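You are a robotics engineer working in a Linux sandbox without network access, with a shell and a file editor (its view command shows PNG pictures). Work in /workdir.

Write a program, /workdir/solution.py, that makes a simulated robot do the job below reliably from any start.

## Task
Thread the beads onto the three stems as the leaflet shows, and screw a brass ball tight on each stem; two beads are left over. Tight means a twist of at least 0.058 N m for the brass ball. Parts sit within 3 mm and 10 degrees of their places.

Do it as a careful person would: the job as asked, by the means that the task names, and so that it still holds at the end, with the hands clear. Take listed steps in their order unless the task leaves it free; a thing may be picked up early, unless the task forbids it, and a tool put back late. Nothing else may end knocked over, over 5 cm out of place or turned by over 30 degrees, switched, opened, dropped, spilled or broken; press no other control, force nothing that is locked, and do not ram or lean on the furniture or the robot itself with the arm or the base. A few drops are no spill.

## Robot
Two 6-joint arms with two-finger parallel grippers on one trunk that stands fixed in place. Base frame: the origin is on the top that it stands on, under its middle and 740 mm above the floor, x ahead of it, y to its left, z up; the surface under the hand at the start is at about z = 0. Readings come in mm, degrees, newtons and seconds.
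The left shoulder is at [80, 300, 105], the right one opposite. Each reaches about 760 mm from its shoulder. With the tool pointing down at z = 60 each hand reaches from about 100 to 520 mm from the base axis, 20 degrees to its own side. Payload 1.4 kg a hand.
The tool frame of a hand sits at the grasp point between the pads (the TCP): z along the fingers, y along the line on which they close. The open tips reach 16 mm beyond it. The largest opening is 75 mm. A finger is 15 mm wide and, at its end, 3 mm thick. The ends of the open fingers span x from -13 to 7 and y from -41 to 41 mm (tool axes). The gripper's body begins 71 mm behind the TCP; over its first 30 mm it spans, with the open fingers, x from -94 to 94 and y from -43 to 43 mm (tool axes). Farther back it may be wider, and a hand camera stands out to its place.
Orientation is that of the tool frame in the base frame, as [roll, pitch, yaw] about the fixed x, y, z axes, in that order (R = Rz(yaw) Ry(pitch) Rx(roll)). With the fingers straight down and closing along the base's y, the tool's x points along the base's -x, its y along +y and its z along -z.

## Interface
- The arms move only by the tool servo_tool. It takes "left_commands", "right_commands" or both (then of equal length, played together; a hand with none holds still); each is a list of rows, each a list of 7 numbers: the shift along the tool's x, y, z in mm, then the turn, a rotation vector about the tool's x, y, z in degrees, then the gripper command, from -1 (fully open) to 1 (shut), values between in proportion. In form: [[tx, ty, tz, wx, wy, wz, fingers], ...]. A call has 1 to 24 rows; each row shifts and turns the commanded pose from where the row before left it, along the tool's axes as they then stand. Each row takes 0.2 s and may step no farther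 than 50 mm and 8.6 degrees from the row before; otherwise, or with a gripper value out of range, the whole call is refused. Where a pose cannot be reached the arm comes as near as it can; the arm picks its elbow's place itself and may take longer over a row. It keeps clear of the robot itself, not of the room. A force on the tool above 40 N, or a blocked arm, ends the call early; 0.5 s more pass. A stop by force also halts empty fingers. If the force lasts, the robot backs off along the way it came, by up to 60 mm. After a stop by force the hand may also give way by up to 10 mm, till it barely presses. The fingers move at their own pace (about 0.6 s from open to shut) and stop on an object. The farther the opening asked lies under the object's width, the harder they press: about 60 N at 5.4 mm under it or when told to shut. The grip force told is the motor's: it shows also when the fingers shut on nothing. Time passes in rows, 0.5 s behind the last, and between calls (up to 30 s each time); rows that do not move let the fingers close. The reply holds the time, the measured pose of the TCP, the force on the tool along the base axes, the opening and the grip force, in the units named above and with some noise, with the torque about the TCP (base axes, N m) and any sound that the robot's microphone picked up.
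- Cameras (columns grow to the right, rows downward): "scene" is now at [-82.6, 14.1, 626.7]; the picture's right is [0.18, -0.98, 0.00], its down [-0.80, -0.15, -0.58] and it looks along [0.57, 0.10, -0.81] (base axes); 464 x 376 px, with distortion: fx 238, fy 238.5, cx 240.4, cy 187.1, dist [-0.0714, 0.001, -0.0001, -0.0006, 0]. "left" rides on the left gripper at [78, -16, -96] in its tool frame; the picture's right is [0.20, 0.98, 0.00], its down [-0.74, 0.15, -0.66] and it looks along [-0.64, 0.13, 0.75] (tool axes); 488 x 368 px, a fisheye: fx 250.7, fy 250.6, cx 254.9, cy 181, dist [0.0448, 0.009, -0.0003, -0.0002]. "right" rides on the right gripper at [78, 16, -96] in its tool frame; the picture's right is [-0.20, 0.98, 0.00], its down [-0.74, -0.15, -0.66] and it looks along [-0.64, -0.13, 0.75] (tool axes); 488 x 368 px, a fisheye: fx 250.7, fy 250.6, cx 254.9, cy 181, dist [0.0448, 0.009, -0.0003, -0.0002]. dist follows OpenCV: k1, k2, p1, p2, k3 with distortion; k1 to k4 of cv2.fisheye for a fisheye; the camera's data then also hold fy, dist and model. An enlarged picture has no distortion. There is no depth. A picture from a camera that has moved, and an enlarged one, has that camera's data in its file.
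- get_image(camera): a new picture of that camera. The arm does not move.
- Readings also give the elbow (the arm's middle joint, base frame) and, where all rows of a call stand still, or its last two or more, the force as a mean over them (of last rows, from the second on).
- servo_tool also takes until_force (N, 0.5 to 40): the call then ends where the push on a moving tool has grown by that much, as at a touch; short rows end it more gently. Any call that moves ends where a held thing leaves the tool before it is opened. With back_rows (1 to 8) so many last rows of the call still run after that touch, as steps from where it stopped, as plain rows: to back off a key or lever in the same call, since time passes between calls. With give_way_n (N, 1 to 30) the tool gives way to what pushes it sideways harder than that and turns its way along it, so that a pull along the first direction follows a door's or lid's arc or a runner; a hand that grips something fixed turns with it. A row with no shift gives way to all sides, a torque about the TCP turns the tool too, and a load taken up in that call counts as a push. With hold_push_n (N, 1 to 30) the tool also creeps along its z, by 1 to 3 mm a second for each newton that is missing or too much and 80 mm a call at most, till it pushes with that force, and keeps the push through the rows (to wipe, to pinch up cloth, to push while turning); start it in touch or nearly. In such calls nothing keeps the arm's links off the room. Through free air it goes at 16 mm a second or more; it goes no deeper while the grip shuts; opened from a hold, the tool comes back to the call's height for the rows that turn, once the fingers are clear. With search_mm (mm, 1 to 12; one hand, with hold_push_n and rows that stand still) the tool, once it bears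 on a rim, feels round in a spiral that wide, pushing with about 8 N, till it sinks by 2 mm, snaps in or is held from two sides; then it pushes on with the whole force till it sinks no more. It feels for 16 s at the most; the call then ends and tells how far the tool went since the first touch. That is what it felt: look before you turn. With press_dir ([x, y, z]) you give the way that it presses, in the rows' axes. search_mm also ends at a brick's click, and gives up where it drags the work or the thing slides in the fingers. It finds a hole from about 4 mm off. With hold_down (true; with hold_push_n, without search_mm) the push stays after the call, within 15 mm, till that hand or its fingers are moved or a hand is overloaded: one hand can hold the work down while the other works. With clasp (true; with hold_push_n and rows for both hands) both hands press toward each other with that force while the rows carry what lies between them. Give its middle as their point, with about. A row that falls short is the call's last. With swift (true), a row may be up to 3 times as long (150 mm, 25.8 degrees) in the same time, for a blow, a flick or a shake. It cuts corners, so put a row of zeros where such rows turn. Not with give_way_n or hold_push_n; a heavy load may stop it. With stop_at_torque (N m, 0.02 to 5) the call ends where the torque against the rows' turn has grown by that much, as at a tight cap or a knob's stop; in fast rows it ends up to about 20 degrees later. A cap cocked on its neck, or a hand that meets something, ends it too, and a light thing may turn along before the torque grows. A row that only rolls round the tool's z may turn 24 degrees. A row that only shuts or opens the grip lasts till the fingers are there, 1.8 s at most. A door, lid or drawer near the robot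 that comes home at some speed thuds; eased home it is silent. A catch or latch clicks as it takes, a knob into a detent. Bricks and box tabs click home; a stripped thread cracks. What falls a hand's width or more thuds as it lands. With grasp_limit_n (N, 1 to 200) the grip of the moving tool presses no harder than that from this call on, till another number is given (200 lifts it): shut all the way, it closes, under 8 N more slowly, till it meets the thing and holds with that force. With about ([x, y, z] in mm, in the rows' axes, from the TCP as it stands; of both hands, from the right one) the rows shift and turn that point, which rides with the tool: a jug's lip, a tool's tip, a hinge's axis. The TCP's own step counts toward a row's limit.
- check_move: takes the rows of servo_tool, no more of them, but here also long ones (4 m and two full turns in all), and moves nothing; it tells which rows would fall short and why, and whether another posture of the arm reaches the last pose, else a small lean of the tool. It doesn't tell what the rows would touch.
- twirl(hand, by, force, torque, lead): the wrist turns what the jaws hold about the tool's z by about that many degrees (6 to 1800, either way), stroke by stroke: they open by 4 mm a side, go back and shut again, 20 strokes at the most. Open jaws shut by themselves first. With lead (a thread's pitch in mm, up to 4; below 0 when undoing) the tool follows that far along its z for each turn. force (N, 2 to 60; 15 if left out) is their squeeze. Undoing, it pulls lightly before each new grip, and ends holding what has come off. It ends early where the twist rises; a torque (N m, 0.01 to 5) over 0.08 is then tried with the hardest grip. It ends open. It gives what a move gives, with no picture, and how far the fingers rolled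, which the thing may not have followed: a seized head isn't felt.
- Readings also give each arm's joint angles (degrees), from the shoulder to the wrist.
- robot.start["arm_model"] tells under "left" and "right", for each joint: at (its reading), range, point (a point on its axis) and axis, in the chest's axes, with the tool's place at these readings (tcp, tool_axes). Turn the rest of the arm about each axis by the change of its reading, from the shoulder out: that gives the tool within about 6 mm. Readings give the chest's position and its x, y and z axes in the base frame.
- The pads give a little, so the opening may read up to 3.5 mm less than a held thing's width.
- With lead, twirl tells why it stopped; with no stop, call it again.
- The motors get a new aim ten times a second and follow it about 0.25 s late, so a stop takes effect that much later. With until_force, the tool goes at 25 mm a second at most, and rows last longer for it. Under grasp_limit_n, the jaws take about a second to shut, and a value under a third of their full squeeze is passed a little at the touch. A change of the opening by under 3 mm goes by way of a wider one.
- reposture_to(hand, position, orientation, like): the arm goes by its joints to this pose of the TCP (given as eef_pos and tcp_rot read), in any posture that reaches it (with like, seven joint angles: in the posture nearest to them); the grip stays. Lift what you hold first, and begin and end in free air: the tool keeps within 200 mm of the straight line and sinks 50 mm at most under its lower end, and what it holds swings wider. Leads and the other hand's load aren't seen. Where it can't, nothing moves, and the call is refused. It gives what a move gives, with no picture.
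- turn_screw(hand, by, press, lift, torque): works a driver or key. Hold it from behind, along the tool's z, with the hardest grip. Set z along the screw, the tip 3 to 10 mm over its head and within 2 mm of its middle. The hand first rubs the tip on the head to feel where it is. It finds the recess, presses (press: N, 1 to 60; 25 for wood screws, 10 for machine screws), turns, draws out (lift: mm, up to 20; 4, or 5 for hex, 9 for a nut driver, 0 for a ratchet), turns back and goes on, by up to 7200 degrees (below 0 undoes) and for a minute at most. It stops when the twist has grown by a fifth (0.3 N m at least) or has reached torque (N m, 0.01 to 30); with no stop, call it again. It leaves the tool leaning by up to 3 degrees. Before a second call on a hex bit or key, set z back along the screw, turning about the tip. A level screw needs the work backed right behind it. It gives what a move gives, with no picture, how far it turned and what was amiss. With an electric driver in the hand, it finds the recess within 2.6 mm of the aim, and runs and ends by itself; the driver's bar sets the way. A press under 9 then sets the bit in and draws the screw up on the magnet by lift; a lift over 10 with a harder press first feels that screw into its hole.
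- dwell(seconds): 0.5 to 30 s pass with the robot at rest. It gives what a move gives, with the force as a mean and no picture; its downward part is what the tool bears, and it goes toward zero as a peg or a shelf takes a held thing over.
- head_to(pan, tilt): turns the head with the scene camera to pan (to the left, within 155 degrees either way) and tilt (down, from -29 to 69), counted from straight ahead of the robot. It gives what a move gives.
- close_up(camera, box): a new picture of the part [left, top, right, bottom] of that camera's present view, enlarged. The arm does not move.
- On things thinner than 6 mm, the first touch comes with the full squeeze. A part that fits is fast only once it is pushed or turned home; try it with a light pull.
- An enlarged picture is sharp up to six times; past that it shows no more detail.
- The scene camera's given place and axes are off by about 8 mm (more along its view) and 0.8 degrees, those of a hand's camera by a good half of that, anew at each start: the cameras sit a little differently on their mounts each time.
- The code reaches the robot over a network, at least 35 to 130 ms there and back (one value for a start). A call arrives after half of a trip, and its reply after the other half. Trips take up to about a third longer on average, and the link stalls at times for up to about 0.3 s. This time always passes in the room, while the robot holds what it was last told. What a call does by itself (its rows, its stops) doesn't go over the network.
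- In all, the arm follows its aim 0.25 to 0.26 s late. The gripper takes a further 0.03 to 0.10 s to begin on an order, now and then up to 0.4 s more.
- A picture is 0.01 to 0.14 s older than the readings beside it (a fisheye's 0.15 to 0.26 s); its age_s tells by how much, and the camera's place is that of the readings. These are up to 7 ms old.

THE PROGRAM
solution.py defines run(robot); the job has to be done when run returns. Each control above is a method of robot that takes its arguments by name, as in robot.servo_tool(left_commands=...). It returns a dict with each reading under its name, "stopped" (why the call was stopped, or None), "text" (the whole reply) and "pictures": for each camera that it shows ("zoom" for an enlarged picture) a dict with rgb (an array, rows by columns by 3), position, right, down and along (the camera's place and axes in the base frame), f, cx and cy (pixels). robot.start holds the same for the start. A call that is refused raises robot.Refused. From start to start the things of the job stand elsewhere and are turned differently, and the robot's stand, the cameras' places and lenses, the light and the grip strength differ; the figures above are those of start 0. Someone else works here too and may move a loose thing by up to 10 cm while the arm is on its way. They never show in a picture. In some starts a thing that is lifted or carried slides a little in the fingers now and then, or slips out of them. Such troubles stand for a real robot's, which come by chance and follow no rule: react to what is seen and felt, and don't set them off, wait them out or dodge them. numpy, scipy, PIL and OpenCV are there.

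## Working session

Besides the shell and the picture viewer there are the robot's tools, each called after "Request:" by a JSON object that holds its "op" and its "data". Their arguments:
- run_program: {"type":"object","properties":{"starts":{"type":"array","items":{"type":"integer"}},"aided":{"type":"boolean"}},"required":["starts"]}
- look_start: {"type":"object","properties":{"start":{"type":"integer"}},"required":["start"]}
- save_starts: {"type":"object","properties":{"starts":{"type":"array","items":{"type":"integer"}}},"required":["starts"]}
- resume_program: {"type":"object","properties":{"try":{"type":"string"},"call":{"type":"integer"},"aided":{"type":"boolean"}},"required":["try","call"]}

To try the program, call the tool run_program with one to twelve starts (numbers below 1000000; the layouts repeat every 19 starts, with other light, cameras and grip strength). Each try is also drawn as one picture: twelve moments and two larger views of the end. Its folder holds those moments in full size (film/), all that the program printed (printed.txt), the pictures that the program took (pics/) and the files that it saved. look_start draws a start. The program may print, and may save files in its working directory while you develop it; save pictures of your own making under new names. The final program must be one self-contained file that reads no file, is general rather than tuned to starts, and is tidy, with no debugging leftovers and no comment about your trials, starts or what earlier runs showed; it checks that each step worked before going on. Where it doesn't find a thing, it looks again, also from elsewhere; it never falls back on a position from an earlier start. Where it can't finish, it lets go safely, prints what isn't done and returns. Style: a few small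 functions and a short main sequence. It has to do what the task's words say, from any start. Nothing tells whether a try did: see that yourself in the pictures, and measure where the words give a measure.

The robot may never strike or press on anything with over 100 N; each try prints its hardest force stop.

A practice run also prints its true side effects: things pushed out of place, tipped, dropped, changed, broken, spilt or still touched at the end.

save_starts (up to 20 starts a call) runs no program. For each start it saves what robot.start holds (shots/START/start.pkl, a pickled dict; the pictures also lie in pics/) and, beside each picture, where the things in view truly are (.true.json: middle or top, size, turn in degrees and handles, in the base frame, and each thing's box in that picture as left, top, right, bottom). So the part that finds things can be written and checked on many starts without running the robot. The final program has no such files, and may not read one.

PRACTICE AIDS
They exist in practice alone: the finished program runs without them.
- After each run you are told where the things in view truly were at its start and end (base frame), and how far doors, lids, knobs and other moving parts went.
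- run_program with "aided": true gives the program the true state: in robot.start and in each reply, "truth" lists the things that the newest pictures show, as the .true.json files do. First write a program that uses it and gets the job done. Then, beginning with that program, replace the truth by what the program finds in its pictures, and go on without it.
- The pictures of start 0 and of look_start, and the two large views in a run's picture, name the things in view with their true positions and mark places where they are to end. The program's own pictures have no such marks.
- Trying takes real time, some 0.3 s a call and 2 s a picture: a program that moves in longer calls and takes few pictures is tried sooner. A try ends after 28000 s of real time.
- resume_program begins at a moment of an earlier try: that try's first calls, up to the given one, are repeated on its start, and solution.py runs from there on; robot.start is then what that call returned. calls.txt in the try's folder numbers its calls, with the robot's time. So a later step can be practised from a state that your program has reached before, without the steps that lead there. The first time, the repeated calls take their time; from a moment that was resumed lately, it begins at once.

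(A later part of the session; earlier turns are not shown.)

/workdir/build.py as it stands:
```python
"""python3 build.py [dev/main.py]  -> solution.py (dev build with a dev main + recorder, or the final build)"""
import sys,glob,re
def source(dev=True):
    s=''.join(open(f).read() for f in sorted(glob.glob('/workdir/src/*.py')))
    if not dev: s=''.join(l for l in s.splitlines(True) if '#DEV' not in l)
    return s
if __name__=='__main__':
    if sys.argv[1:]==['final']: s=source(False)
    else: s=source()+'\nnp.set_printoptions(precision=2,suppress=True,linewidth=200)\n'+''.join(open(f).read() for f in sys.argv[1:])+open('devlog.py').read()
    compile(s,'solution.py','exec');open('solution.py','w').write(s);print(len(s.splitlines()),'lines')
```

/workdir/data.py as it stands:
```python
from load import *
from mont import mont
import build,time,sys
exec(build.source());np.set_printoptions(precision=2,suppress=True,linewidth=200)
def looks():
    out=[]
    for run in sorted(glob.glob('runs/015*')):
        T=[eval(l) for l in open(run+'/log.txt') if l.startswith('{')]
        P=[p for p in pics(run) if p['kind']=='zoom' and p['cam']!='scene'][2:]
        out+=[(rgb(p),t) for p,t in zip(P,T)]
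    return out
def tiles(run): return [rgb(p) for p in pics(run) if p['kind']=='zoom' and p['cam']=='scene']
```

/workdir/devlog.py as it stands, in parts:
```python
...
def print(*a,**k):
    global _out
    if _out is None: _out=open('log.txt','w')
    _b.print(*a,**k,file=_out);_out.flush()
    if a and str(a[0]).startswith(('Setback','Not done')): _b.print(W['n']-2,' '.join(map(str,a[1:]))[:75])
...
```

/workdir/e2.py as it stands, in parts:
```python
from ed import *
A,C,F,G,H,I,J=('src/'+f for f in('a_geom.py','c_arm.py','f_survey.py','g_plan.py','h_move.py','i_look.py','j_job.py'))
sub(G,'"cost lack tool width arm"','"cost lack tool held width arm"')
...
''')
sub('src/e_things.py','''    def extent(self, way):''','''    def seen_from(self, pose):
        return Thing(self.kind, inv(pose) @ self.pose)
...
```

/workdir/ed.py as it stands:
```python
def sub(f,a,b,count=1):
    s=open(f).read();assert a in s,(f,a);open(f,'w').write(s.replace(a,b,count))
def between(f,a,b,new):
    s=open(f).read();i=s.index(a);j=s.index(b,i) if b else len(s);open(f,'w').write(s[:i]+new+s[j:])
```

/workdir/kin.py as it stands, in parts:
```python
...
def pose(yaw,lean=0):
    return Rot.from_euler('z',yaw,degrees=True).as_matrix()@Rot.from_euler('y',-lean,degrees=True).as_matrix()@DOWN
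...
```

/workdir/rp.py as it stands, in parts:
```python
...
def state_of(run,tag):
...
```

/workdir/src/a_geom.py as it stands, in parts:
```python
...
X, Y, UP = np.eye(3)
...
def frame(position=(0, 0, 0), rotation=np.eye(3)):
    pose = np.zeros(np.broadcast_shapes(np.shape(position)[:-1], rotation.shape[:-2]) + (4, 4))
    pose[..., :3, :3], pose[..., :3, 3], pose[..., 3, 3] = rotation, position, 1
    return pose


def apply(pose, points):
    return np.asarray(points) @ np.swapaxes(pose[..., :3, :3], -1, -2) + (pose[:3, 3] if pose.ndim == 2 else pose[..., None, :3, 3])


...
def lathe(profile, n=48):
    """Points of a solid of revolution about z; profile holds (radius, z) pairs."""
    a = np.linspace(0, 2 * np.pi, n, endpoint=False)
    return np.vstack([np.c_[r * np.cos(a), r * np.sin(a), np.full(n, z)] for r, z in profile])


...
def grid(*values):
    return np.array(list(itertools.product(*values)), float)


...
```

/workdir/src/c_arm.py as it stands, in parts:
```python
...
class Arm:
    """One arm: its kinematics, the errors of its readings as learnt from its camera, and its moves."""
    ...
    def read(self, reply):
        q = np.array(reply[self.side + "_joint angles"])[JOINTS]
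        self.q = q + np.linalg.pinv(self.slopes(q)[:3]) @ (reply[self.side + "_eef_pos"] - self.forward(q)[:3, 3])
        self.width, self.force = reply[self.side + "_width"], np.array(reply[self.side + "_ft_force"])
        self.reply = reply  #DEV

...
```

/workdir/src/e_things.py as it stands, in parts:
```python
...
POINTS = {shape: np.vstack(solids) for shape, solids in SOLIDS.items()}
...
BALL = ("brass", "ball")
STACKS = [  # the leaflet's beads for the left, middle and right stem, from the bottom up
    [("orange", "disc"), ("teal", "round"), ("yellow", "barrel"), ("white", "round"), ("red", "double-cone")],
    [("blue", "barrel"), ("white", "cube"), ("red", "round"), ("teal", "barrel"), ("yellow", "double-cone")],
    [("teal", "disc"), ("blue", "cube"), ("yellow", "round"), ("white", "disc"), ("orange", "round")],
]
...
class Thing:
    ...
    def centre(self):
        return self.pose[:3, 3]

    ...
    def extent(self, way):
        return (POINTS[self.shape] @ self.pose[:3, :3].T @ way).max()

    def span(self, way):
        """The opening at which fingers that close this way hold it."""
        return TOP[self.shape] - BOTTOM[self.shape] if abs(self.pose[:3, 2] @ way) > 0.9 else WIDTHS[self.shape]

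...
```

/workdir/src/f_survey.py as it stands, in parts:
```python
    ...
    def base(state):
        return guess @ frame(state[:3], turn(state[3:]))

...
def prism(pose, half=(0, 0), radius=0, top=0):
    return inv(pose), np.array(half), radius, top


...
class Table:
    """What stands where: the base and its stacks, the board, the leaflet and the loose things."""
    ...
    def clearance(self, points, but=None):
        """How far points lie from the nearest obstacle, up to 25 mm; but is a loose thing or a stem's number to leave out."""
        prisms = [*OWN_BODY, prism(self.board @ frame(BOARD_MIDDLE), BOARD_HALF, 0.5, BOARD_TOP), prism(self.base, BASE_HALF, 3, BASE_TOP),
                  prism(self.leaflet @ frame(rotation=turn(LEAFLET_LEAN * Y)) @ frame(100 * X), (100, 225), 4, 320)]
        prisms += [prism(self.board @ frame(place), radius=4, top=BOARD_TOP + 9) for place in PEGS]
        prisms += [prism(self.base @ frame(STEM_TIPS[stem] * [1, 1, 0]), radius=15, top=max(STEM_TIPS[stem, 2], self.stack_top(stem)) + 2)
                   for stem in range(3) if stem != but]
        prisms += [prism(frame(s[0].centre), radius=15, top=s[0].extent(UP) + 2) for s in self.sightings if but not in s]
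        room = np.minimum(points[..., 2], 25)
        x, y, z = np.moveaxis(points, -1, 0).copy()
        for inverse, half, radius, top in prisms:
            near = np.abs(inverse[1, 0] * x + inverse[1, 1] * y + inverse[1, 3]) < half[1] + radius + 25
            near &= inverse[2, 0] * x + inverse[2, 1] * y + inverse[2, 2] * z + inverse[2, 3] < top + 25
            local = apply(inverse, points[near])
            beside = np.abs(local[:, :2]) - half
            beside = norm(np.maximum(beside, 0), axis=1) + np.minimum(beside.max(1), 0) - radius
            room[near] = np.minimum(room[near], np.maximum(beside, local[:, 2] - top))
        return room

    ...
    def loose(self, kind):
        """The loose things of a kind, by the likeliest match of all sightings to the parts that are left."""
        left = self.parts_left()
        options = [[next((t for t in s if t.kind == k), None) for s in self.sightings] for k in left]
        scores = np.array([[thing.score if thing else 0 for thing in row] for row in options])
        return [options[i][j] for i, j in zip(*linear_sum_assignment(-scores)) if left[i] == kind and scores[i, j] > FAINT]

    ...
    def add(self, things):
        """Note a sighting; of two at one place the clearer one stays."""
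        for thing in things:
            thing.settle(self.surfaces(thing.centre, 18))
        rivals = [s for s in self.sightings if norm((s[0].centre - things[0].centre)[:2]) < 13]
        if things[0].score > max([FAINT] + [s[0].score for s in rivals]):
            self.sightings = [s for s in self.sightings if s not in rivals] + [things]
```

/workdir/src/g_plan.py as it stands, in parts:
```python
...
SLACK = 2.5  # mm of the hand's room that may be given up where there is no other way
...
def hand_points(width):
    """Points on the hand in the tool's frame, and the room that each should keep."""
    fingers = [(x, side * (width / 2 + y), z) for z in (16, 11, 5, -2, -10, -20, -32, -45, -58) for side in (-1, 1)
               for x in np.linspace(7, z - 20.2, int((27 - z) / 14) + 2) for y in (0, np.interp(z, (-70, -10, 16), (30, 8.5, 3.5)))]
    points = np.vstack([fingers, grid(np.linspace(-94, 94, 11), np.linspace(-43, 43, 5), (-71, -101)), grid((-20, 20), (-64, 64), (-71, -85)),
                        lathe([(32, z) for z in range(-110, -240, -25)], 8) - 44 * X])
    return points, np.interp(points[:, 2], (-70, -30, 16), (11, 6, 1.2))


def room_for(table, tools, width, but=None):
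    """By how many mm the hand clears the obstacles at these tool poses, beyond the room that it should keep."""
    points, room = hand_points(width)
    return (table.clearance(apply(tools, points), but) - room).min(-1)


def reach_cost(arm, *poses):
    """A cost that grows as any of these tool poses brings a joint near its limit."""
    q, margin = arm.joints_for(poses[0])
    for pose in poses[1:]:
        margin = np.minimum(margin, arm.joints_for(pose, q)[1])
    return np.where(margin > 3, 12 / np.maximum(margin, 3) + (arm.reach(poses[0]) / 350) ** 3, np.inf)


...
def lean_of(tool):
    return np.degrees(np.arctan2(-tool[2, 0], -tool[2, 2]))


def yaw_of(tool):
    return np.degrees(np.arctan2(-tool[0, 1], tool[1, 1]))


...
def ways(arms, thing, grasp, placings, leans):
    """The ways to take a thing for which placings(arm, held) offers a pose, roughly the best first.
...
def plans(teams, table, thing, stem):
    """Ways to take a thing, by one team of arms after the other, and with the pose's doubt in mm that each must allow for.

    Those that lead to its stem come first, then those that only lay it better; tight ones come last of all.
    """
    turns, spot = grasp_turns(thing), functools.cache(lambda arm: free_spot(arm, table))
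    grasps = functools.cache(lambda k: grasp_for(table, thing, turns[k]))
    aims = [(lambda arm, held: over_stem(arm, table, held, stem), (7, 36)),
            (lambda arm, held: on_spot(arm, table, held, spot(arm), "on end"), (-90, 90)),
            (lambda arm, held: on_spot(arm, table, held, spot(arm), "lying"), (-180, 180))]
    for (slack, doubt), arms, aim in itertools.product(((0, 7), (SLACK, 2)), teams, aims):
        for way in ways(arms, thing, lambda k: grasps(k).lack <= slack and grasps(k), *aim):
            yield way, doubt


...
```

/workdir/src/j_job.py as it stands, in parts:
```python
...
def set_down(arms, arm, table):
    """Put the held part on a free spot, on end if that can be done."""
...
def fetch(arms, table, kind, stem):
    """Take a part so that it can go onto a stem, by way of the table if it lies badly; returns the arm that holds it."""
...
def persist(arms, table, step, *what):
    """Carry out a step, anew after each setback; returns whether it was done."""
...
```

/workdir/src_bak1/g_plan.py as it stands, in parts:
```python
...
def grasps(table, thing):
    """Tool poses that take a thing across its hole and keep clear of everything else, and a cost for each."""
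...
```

View /workdir/v/a.png

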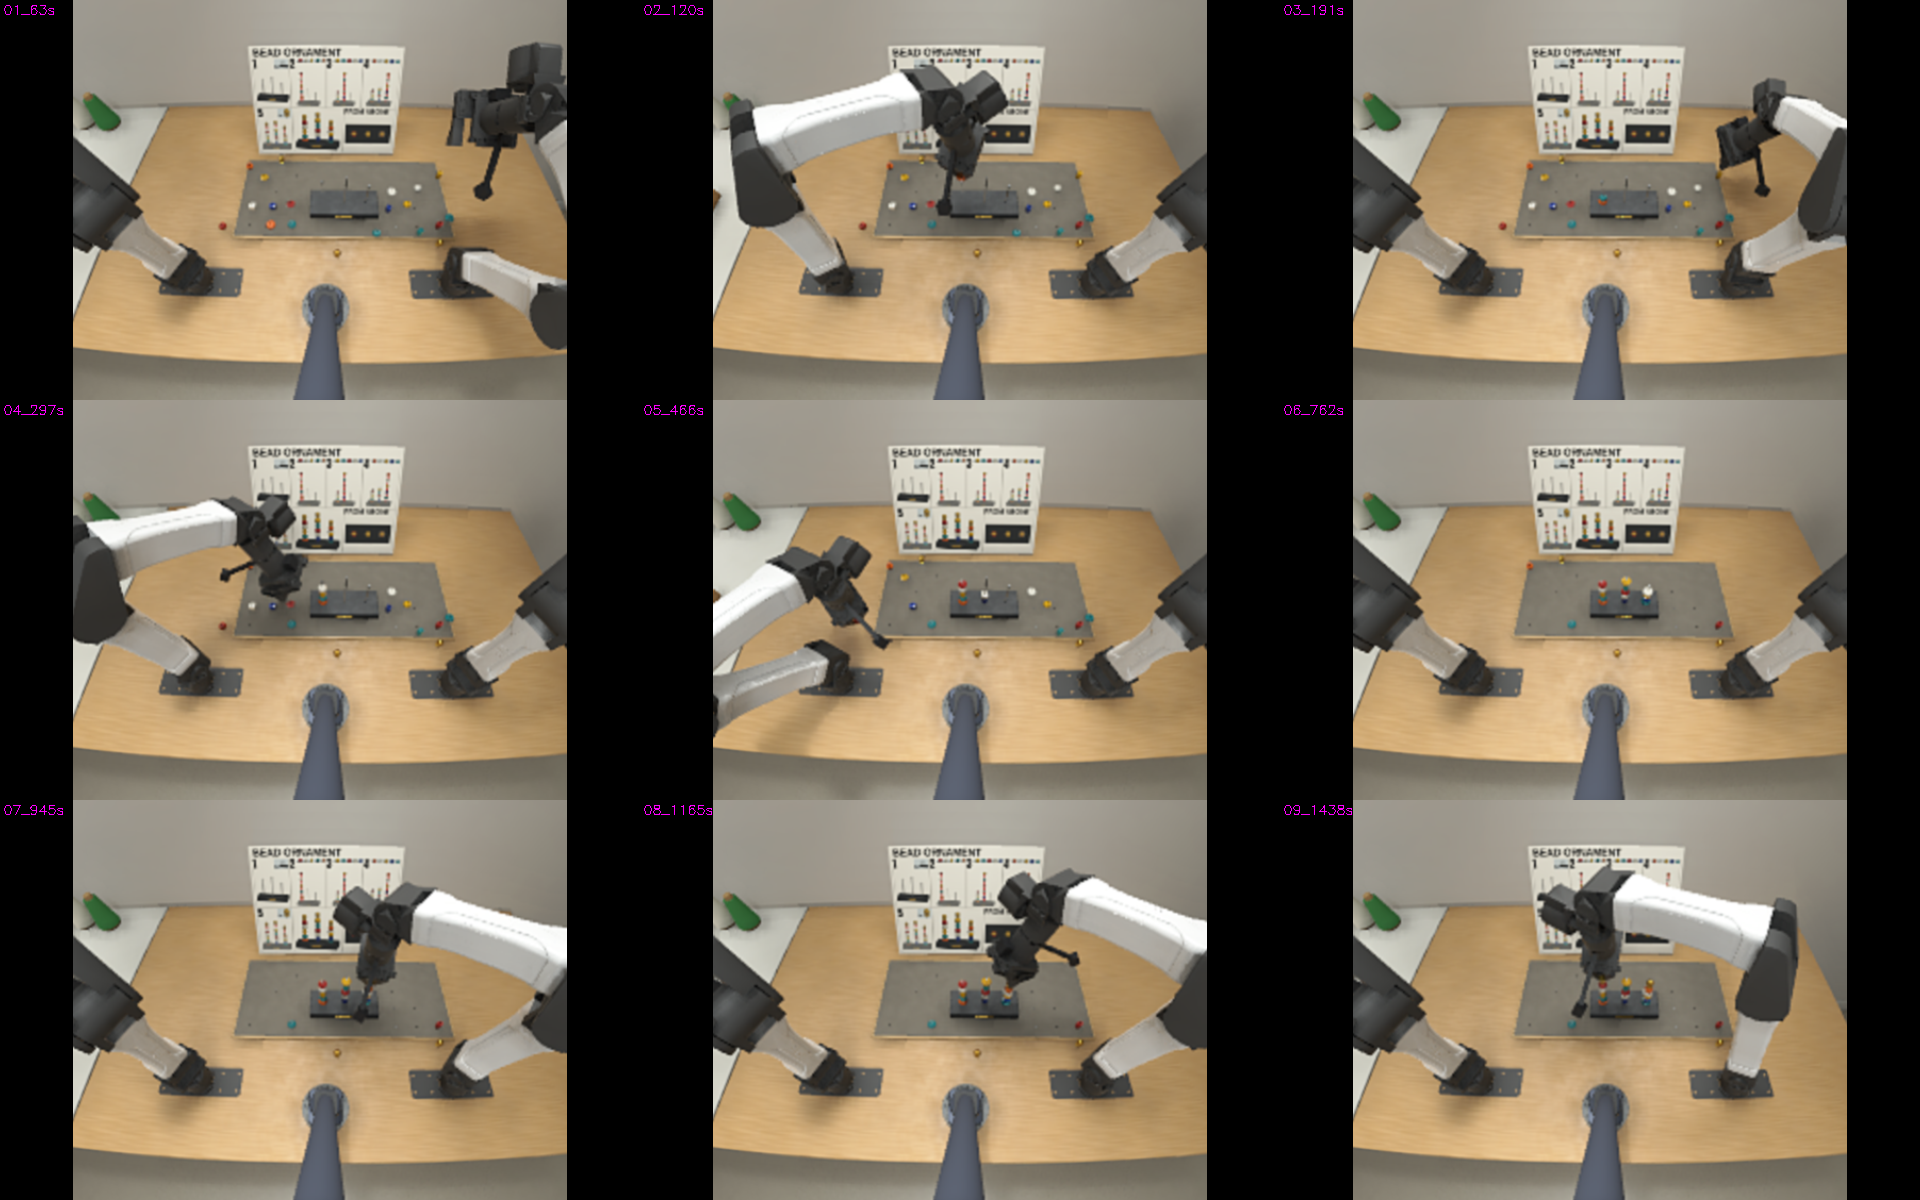

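```bash
cd /workdir && cat > t_slim.py <<'E'
exec(open('rp.py').read())
def make(ys):
    def hp(width):
        fingers = [(x, side * (width / 2 + y), z) for z in (16, 11, 5, -2, -10, -20, -32, -45, -58) for side in (-1, 1)
                   for x in np.linspace(7, z - 20.2, int((27 - z) / 14) + 2) for y in (0, np.interp(z, (-70, -10, 16), (30, 8.5, 3.5)))]
        points = np.vstack([fingers, grid(np.linspace(-94, 20, 7), np.linspace(-43, 43, 5), (-71, -101)), grid((-20, 20), (-64, 64), (-71, -85)),
                            grid((40,62,78,94),ys,(-76,-112)),lathe([(32, z) for z in range(-110, -240, -25)], 8) - 44 * X])
        return points, np.interp(points[:, 2], (-70, -30, 16), (11, 6, 1.2))
    return hp
def summary(arms,t,th):
    W=list(plans([arms],t,th,1));S={}
    for w,d in W: S[w.arm.side[0],round(yaw_of(w.tool)),round(lean_of(w.tool))]=w.lack
    return S
def job(a):
    global hand_points
    name,case=a
    if name!='now': hand_points=make({'both':(-32,0,32),'left':(-32,-16,0),'right':(0,16,32)}[name])
    if case=='17':
        arms,t=state_of('runs/028_start112','19_0');th=t.loose(BALL)[0];S=summary(arms[1:],t,th)
        return name,case,sorted((k[1:],round(v,1)) for k,v in S.items() if -55<k[1]<0 and k[2]<=5)
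    arms,t=state_of('runs/028_start101','19_0');t.sightings=[s for s in t.sightings if s[0].kind!=BALL]
    th=Thing(BALL,t.base@frame([case,0,27.9]),99);t.sightings.append([th]);S=summary(arms[:1] if name=='left' else arms[1:] if name=='right' else arms,t,th)
    return name,case,len(S),sum(v==0 for v in S.values()),sorted(S,key=S.get)[:8]
from multiprocessing import Pool
for r in Pool(2,maxtasksperchild=1).imap(job,[(n,'17') for n in('now','both','right')]+[(n,x) for x in (52,58,64) for n in('now','both','left','right')]): print(*r,flush=True)
E
export OMP_NUM_THREADS=1 OPENBLAS_NUM_THREADS=1; python3 t_slim.py | sed 's/np.float64//g'
```

```text
now 17 [((-50, 5), (1.7)), ((-40, 5), (1.6))]
both 17 [((-50, 5), (1.7)), ((-40, 5), (1.6)), ((-30, 0), (1.0)), ((-30, 5), 0)]
right 17 [((-50, 5), (1.7)), ((-40, 5), (1.6)), ((-30, 0), (1.0)), ((-30, 5), 0), ((-20, -5), (1.2)), ((-20, 0), 0), ((-20, 5), 0), ((-10, -5), (0.8)), ((-10, 0), 0), ((-10, 5), 0)]
now 52 0 0 []
both 52 0 0 []
left 52 0 0 []
right 52 0 0 []
now 58 0 0 []
both 58 3 0 [('r', -50, -40), ('r', -60, -40), ('l', 60, -40)]
left 58 4 3 [('l', 40, -20), ('l', 50, -30), ('l', 50, -35), ('l', 60, -40)]
right 58 4 2 [('r', -50, -30), ('r', -50, -35), ('r', -50, -40), ('r', -60, -40)]
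now 64 2 2 [('r', -50, -40), ('r', 130, 40)]
both 64 8 4 [('l', 60, -40), ('r', -60, -40), ('r', -50, -40), ('r', 130, 40), ('l', 50, -35), ('r', -50, -35), ('l', 60, -35), ('r', -60, -35)]
left 64 9 6 [('l', 60, -10), ('l', 50, -25), ('l', 50, -30), ('l', 60, -40), ('l', 50, -35), ('l', 60, -35), ('l', 60, -15), ('l', 60, -5)]
right 64 11 9 [('r', -60, -10), ('r', -50, -30), ('r', -50, -25), ('r', -50, -35), ('r', -60, -40), ('r', -50, -40), ('r', -60, -35), ('r', -60, -15)]
```

```bash
cd /workdir && cat > e3.py <<'E'
from ed import *
A,C,F,G,H,I,J=('src/'+f for f in('a_geom.py','c_arm.py','f_survey.py','g_plan.py','h_move.py','i_look.py','j_job.py'))
between(G,'    points = np.vstack([fingers, grid(np.linspace(-94, 94','    return points, np.interp','''    body = [grid(np.linspace(-94, 20, 7), np.linspace(-43, 43, 5), (-71, -101)), grid((-20, 20), (-64, 64), (-71, -85))]
    camera, wrist = grid((40, 60, 78, 94), (-32, -16, 0, 16, 32), (-74, -110)), lathe([(32, z) for z in range(-110, -240, -25)], 8) - 44 * X
    points = np.vstack([fingers, *body, camera, wrist])
''')
between(G,'def room_for(','\n\ndef reach_cost','''def room_for(table, tools, width, but=None):
    """By how many mm the hand clears the obstacles at these tool poses, beyond its room; a lack counts less where that is wide."""
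    points, room = hand_points(width)
    spare = table.clearance(apply(tools, points), but) - room
    return np.maximum(spare, spare * np.sqrt(room.min() / room)).min(-1)
''')
sub(F,'prism(frame(s[0].centre), radius=15, top=s[0].extent(UP) + 2)','prism(frame(s[0].centre), radius=s[0].girth() + 3.5, top=s[0].extent(UP) + 2)')
sub('src/e_things.py','''    def span(self, way):''','''    def girth(self):
        """Its radius as seen from above."""
        return norm(POINTS[self.shape] @ self.pose[:2, :3].T, axis=1).max()

    def span(self, way):''')
sub(G,'''    for (slack, doubt), arms, aim in itertools.product(((0, 7), (SLACK, 2)), teams, aims):
        for way in ways(arms, thing, lambda k: grasps(k).lack <= slack and grasps(k), *aim):
            yield way, doubt
''','''    offered = set()
    for (slack, doubt), arms, aim in itertools.product(((0, 7), (SLACK, 2)), teams, aims):
        for way in ways(arms, thing, lambda k: grasps(k).lack <= slack and grasps(k), *aim):
            if (way.arm, way.held, doubt) not in offered:
                offered.add((way.arm, way.held, doubt))
                yield way, doubt
''')
E
python3 e3.py; cat > t_slim2.py <<'E'
exec(open('rp.py').read())
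def summary(arms,t,th):
    W=list(plans([arms],t,th,1));S={}
    for w,d in W: S.setdefault((w.arm.side[0],round(yaw_of(w.tool)),round(lean_of(w.tool))),round(float(w.lack),1))
    return S
def job(case):
    if case=='17':
        arms,t=state_of('runs/028_start112','19_0');th=t.loose(BALL)[0];S=summary(arms[1:],t,th)
        return case,len(S),[(i,k[1:],v) for i,(k,v) in enumerate(S.items()) if -75<k[1]<0 and k[2]<=5]
    arms,t=state_of('runs/028_start101','19_0');t.sightings=[s for s in t.sightings if s[0].kind!=BALL]
    th=Thing(BALL,t.base@frame([case,0,27.9]),99);t.sightings.append([th]);S=summary(arms,t,th)
    return case,len(S),sum(v==0 for v in S.values()),list(S.items())[:10]
from multiprocessing import Pool
for r in Pool(2,maxtasksperchild=1).imap(job,['17',48,52,58,64,68,72]): print(*r,flush=True)
E
export OMP_NUM_THREADS=1 OPENBLAS_NUM_THREADS=1; time python3 t_slim2.py
```

```text
17 248 [(3, (-30, 5), 0.0), (5, (-30, 0), 0.0), (48, (-40, 5), 0.7), (61, (-60, 5), 0.7), (64, (-70, 5), 0.6), (69, (-50, 5), 0.9), (81, (-70, 0), 0.4), (83, (-30, -5), 0.4), (87, (-60, 0), 0.7), (90, (-60, -5), 0.8), (94, (-40, 0), 0.2), (96, (-10, -10), 1.9), (97, (-40, -5), 1.7), (99, (-50, 0), 2.2), (100, (-20, -5), 2.4), (102, (-50, -5), 1.4), (106, (-70, -5), 0.5), (114, (-70, -10), 0.6), (118, (-60, -10), 0.8), (120, (-20, -10), 1.5), (122, (-30, -10), 2.0), (123, (-50, -10), 1.6), (124, (-40, -10), 2.5), (125, (-50, -15), 1.7), (139, (-70, -15), 0.6), (147, (-70, -20), 0.8), (150, (-60, -15), 1.4), (151, (-60, -20), 1.3), (169, (-70, -25), 0.6), (177, (-60, -25), 1.9), (185, (-70, -30), 0.6), (201, (-60, -30), 1.3), (221, (-70, -35), 1.0), (241, (-70, -40), 1.4), (243, (-60, -35), 1.2), (244, (-60, -40), 1.3)]
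48 0 0 []
52 0 0 []
58 9 0 [(('l', 60, -40), 0.6), (('r', -50, -40), 1.1), (('r', 130, 40), 1.4), (('r', -60, -40), 0.6), (('l', 60, -35), 2.4), (('l', 70, -20), 2.4), (('r', -60, -35), 2.4), (('l', 50, -35), 2.5), (('r', -50, -35), 2.5)]
64 38 4 [(('l', 60, -40), 0.0), (('r', -60, -40), 0.0), (('r', -50, -40), 0.0), (('r', 130, 40), 0.0), (('l', 60, -35), 0.4), (('l', 70, -20), 1.4), (('l', 70, -25), 1.6), (('l', -90, 0), 2.0), (('l', 60, -30), 1.0), (('l', -80, 10), 2.5)]
68 57 9 [(('l', 60, -35), 0.0), (('r', -60, -35), 0.0), (('l', 60, -30), 0.0), (('l', 60, -40), 0.0), (('r', -60, -30), 0.0), (('r', -60, -40), 0.0), (('l', 50, -35), 0.0), (('r', -50, -35), 0.0), (('r', -50, -40), 0.0), (('l', -110, 25), 1.6)]
72 74 20 [(('l', 60, -25), 0.0), (('l', 60, -20), 0.0), (('l', 60, -30), 0.0), (('l', 60, -35), 0.0), (('r', -60, -25), 0.0), (('r', -60, -30), 0.0), (('r', -60, -20), 0.0), (('l', -120, 40), 0.0), (('l', 70, -25), 0.0), (('l', -110, 40), 0.0)]
real	1m6.529s
user	1m49.269s
sys	0m4.377s
```

```bash
cd /workdir && cat > dev/m2.py <<'E'
W['most']=14
def only_fetch(arms,table,again,kind,stem):
    arm=fetch(arms,table,kind,stem);print('FETCHED')
    set_down(arms,arm,table)
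def run(robot):
    arms,table=[Arm(robot,side) for side in("left","right")],Table()
    persist(arms,table,get_ready)
    def hard(t):
        b=apply(inv(table.base),t.centre)
        return min(norm(t.centre[:2]-a.points[0,:2]) for a in arms)<150 or 0<b[0]<85 and abs(b[1])<90 or t.shape=='barrel' and abs(t.pose[2,2])<.5
    steps=[(put_on_stem,k,s) for s in range(3) for k in STACKS[s] if any(hard(t) for t in table.loose(k))]
    balls=[t.centre.copy() for t in table.loose(BALL)];easy=[t.centre.copy() for t in table.loose(BALL) if not hard(t)]
    _b.print('hard',[s[1] for s in steps],len(balls),len(easy))
    if len(easy)<3:
        loose=table.loose
        table.loose=lambda kind:[t for t in loose(kind) if kind!=BALL or all(norm(t.centre-e)>25 for e in easy)]
        steps.append((only_fetch,BALL,1))
    for s in steps:
        if not persist(arms,table,*s): _b.print('FAILED',s[1])
    persist(arms,table,stand_clear)
E
python3 build.py dev/state.py dev/m2.py
```

```text
1710 lines
```

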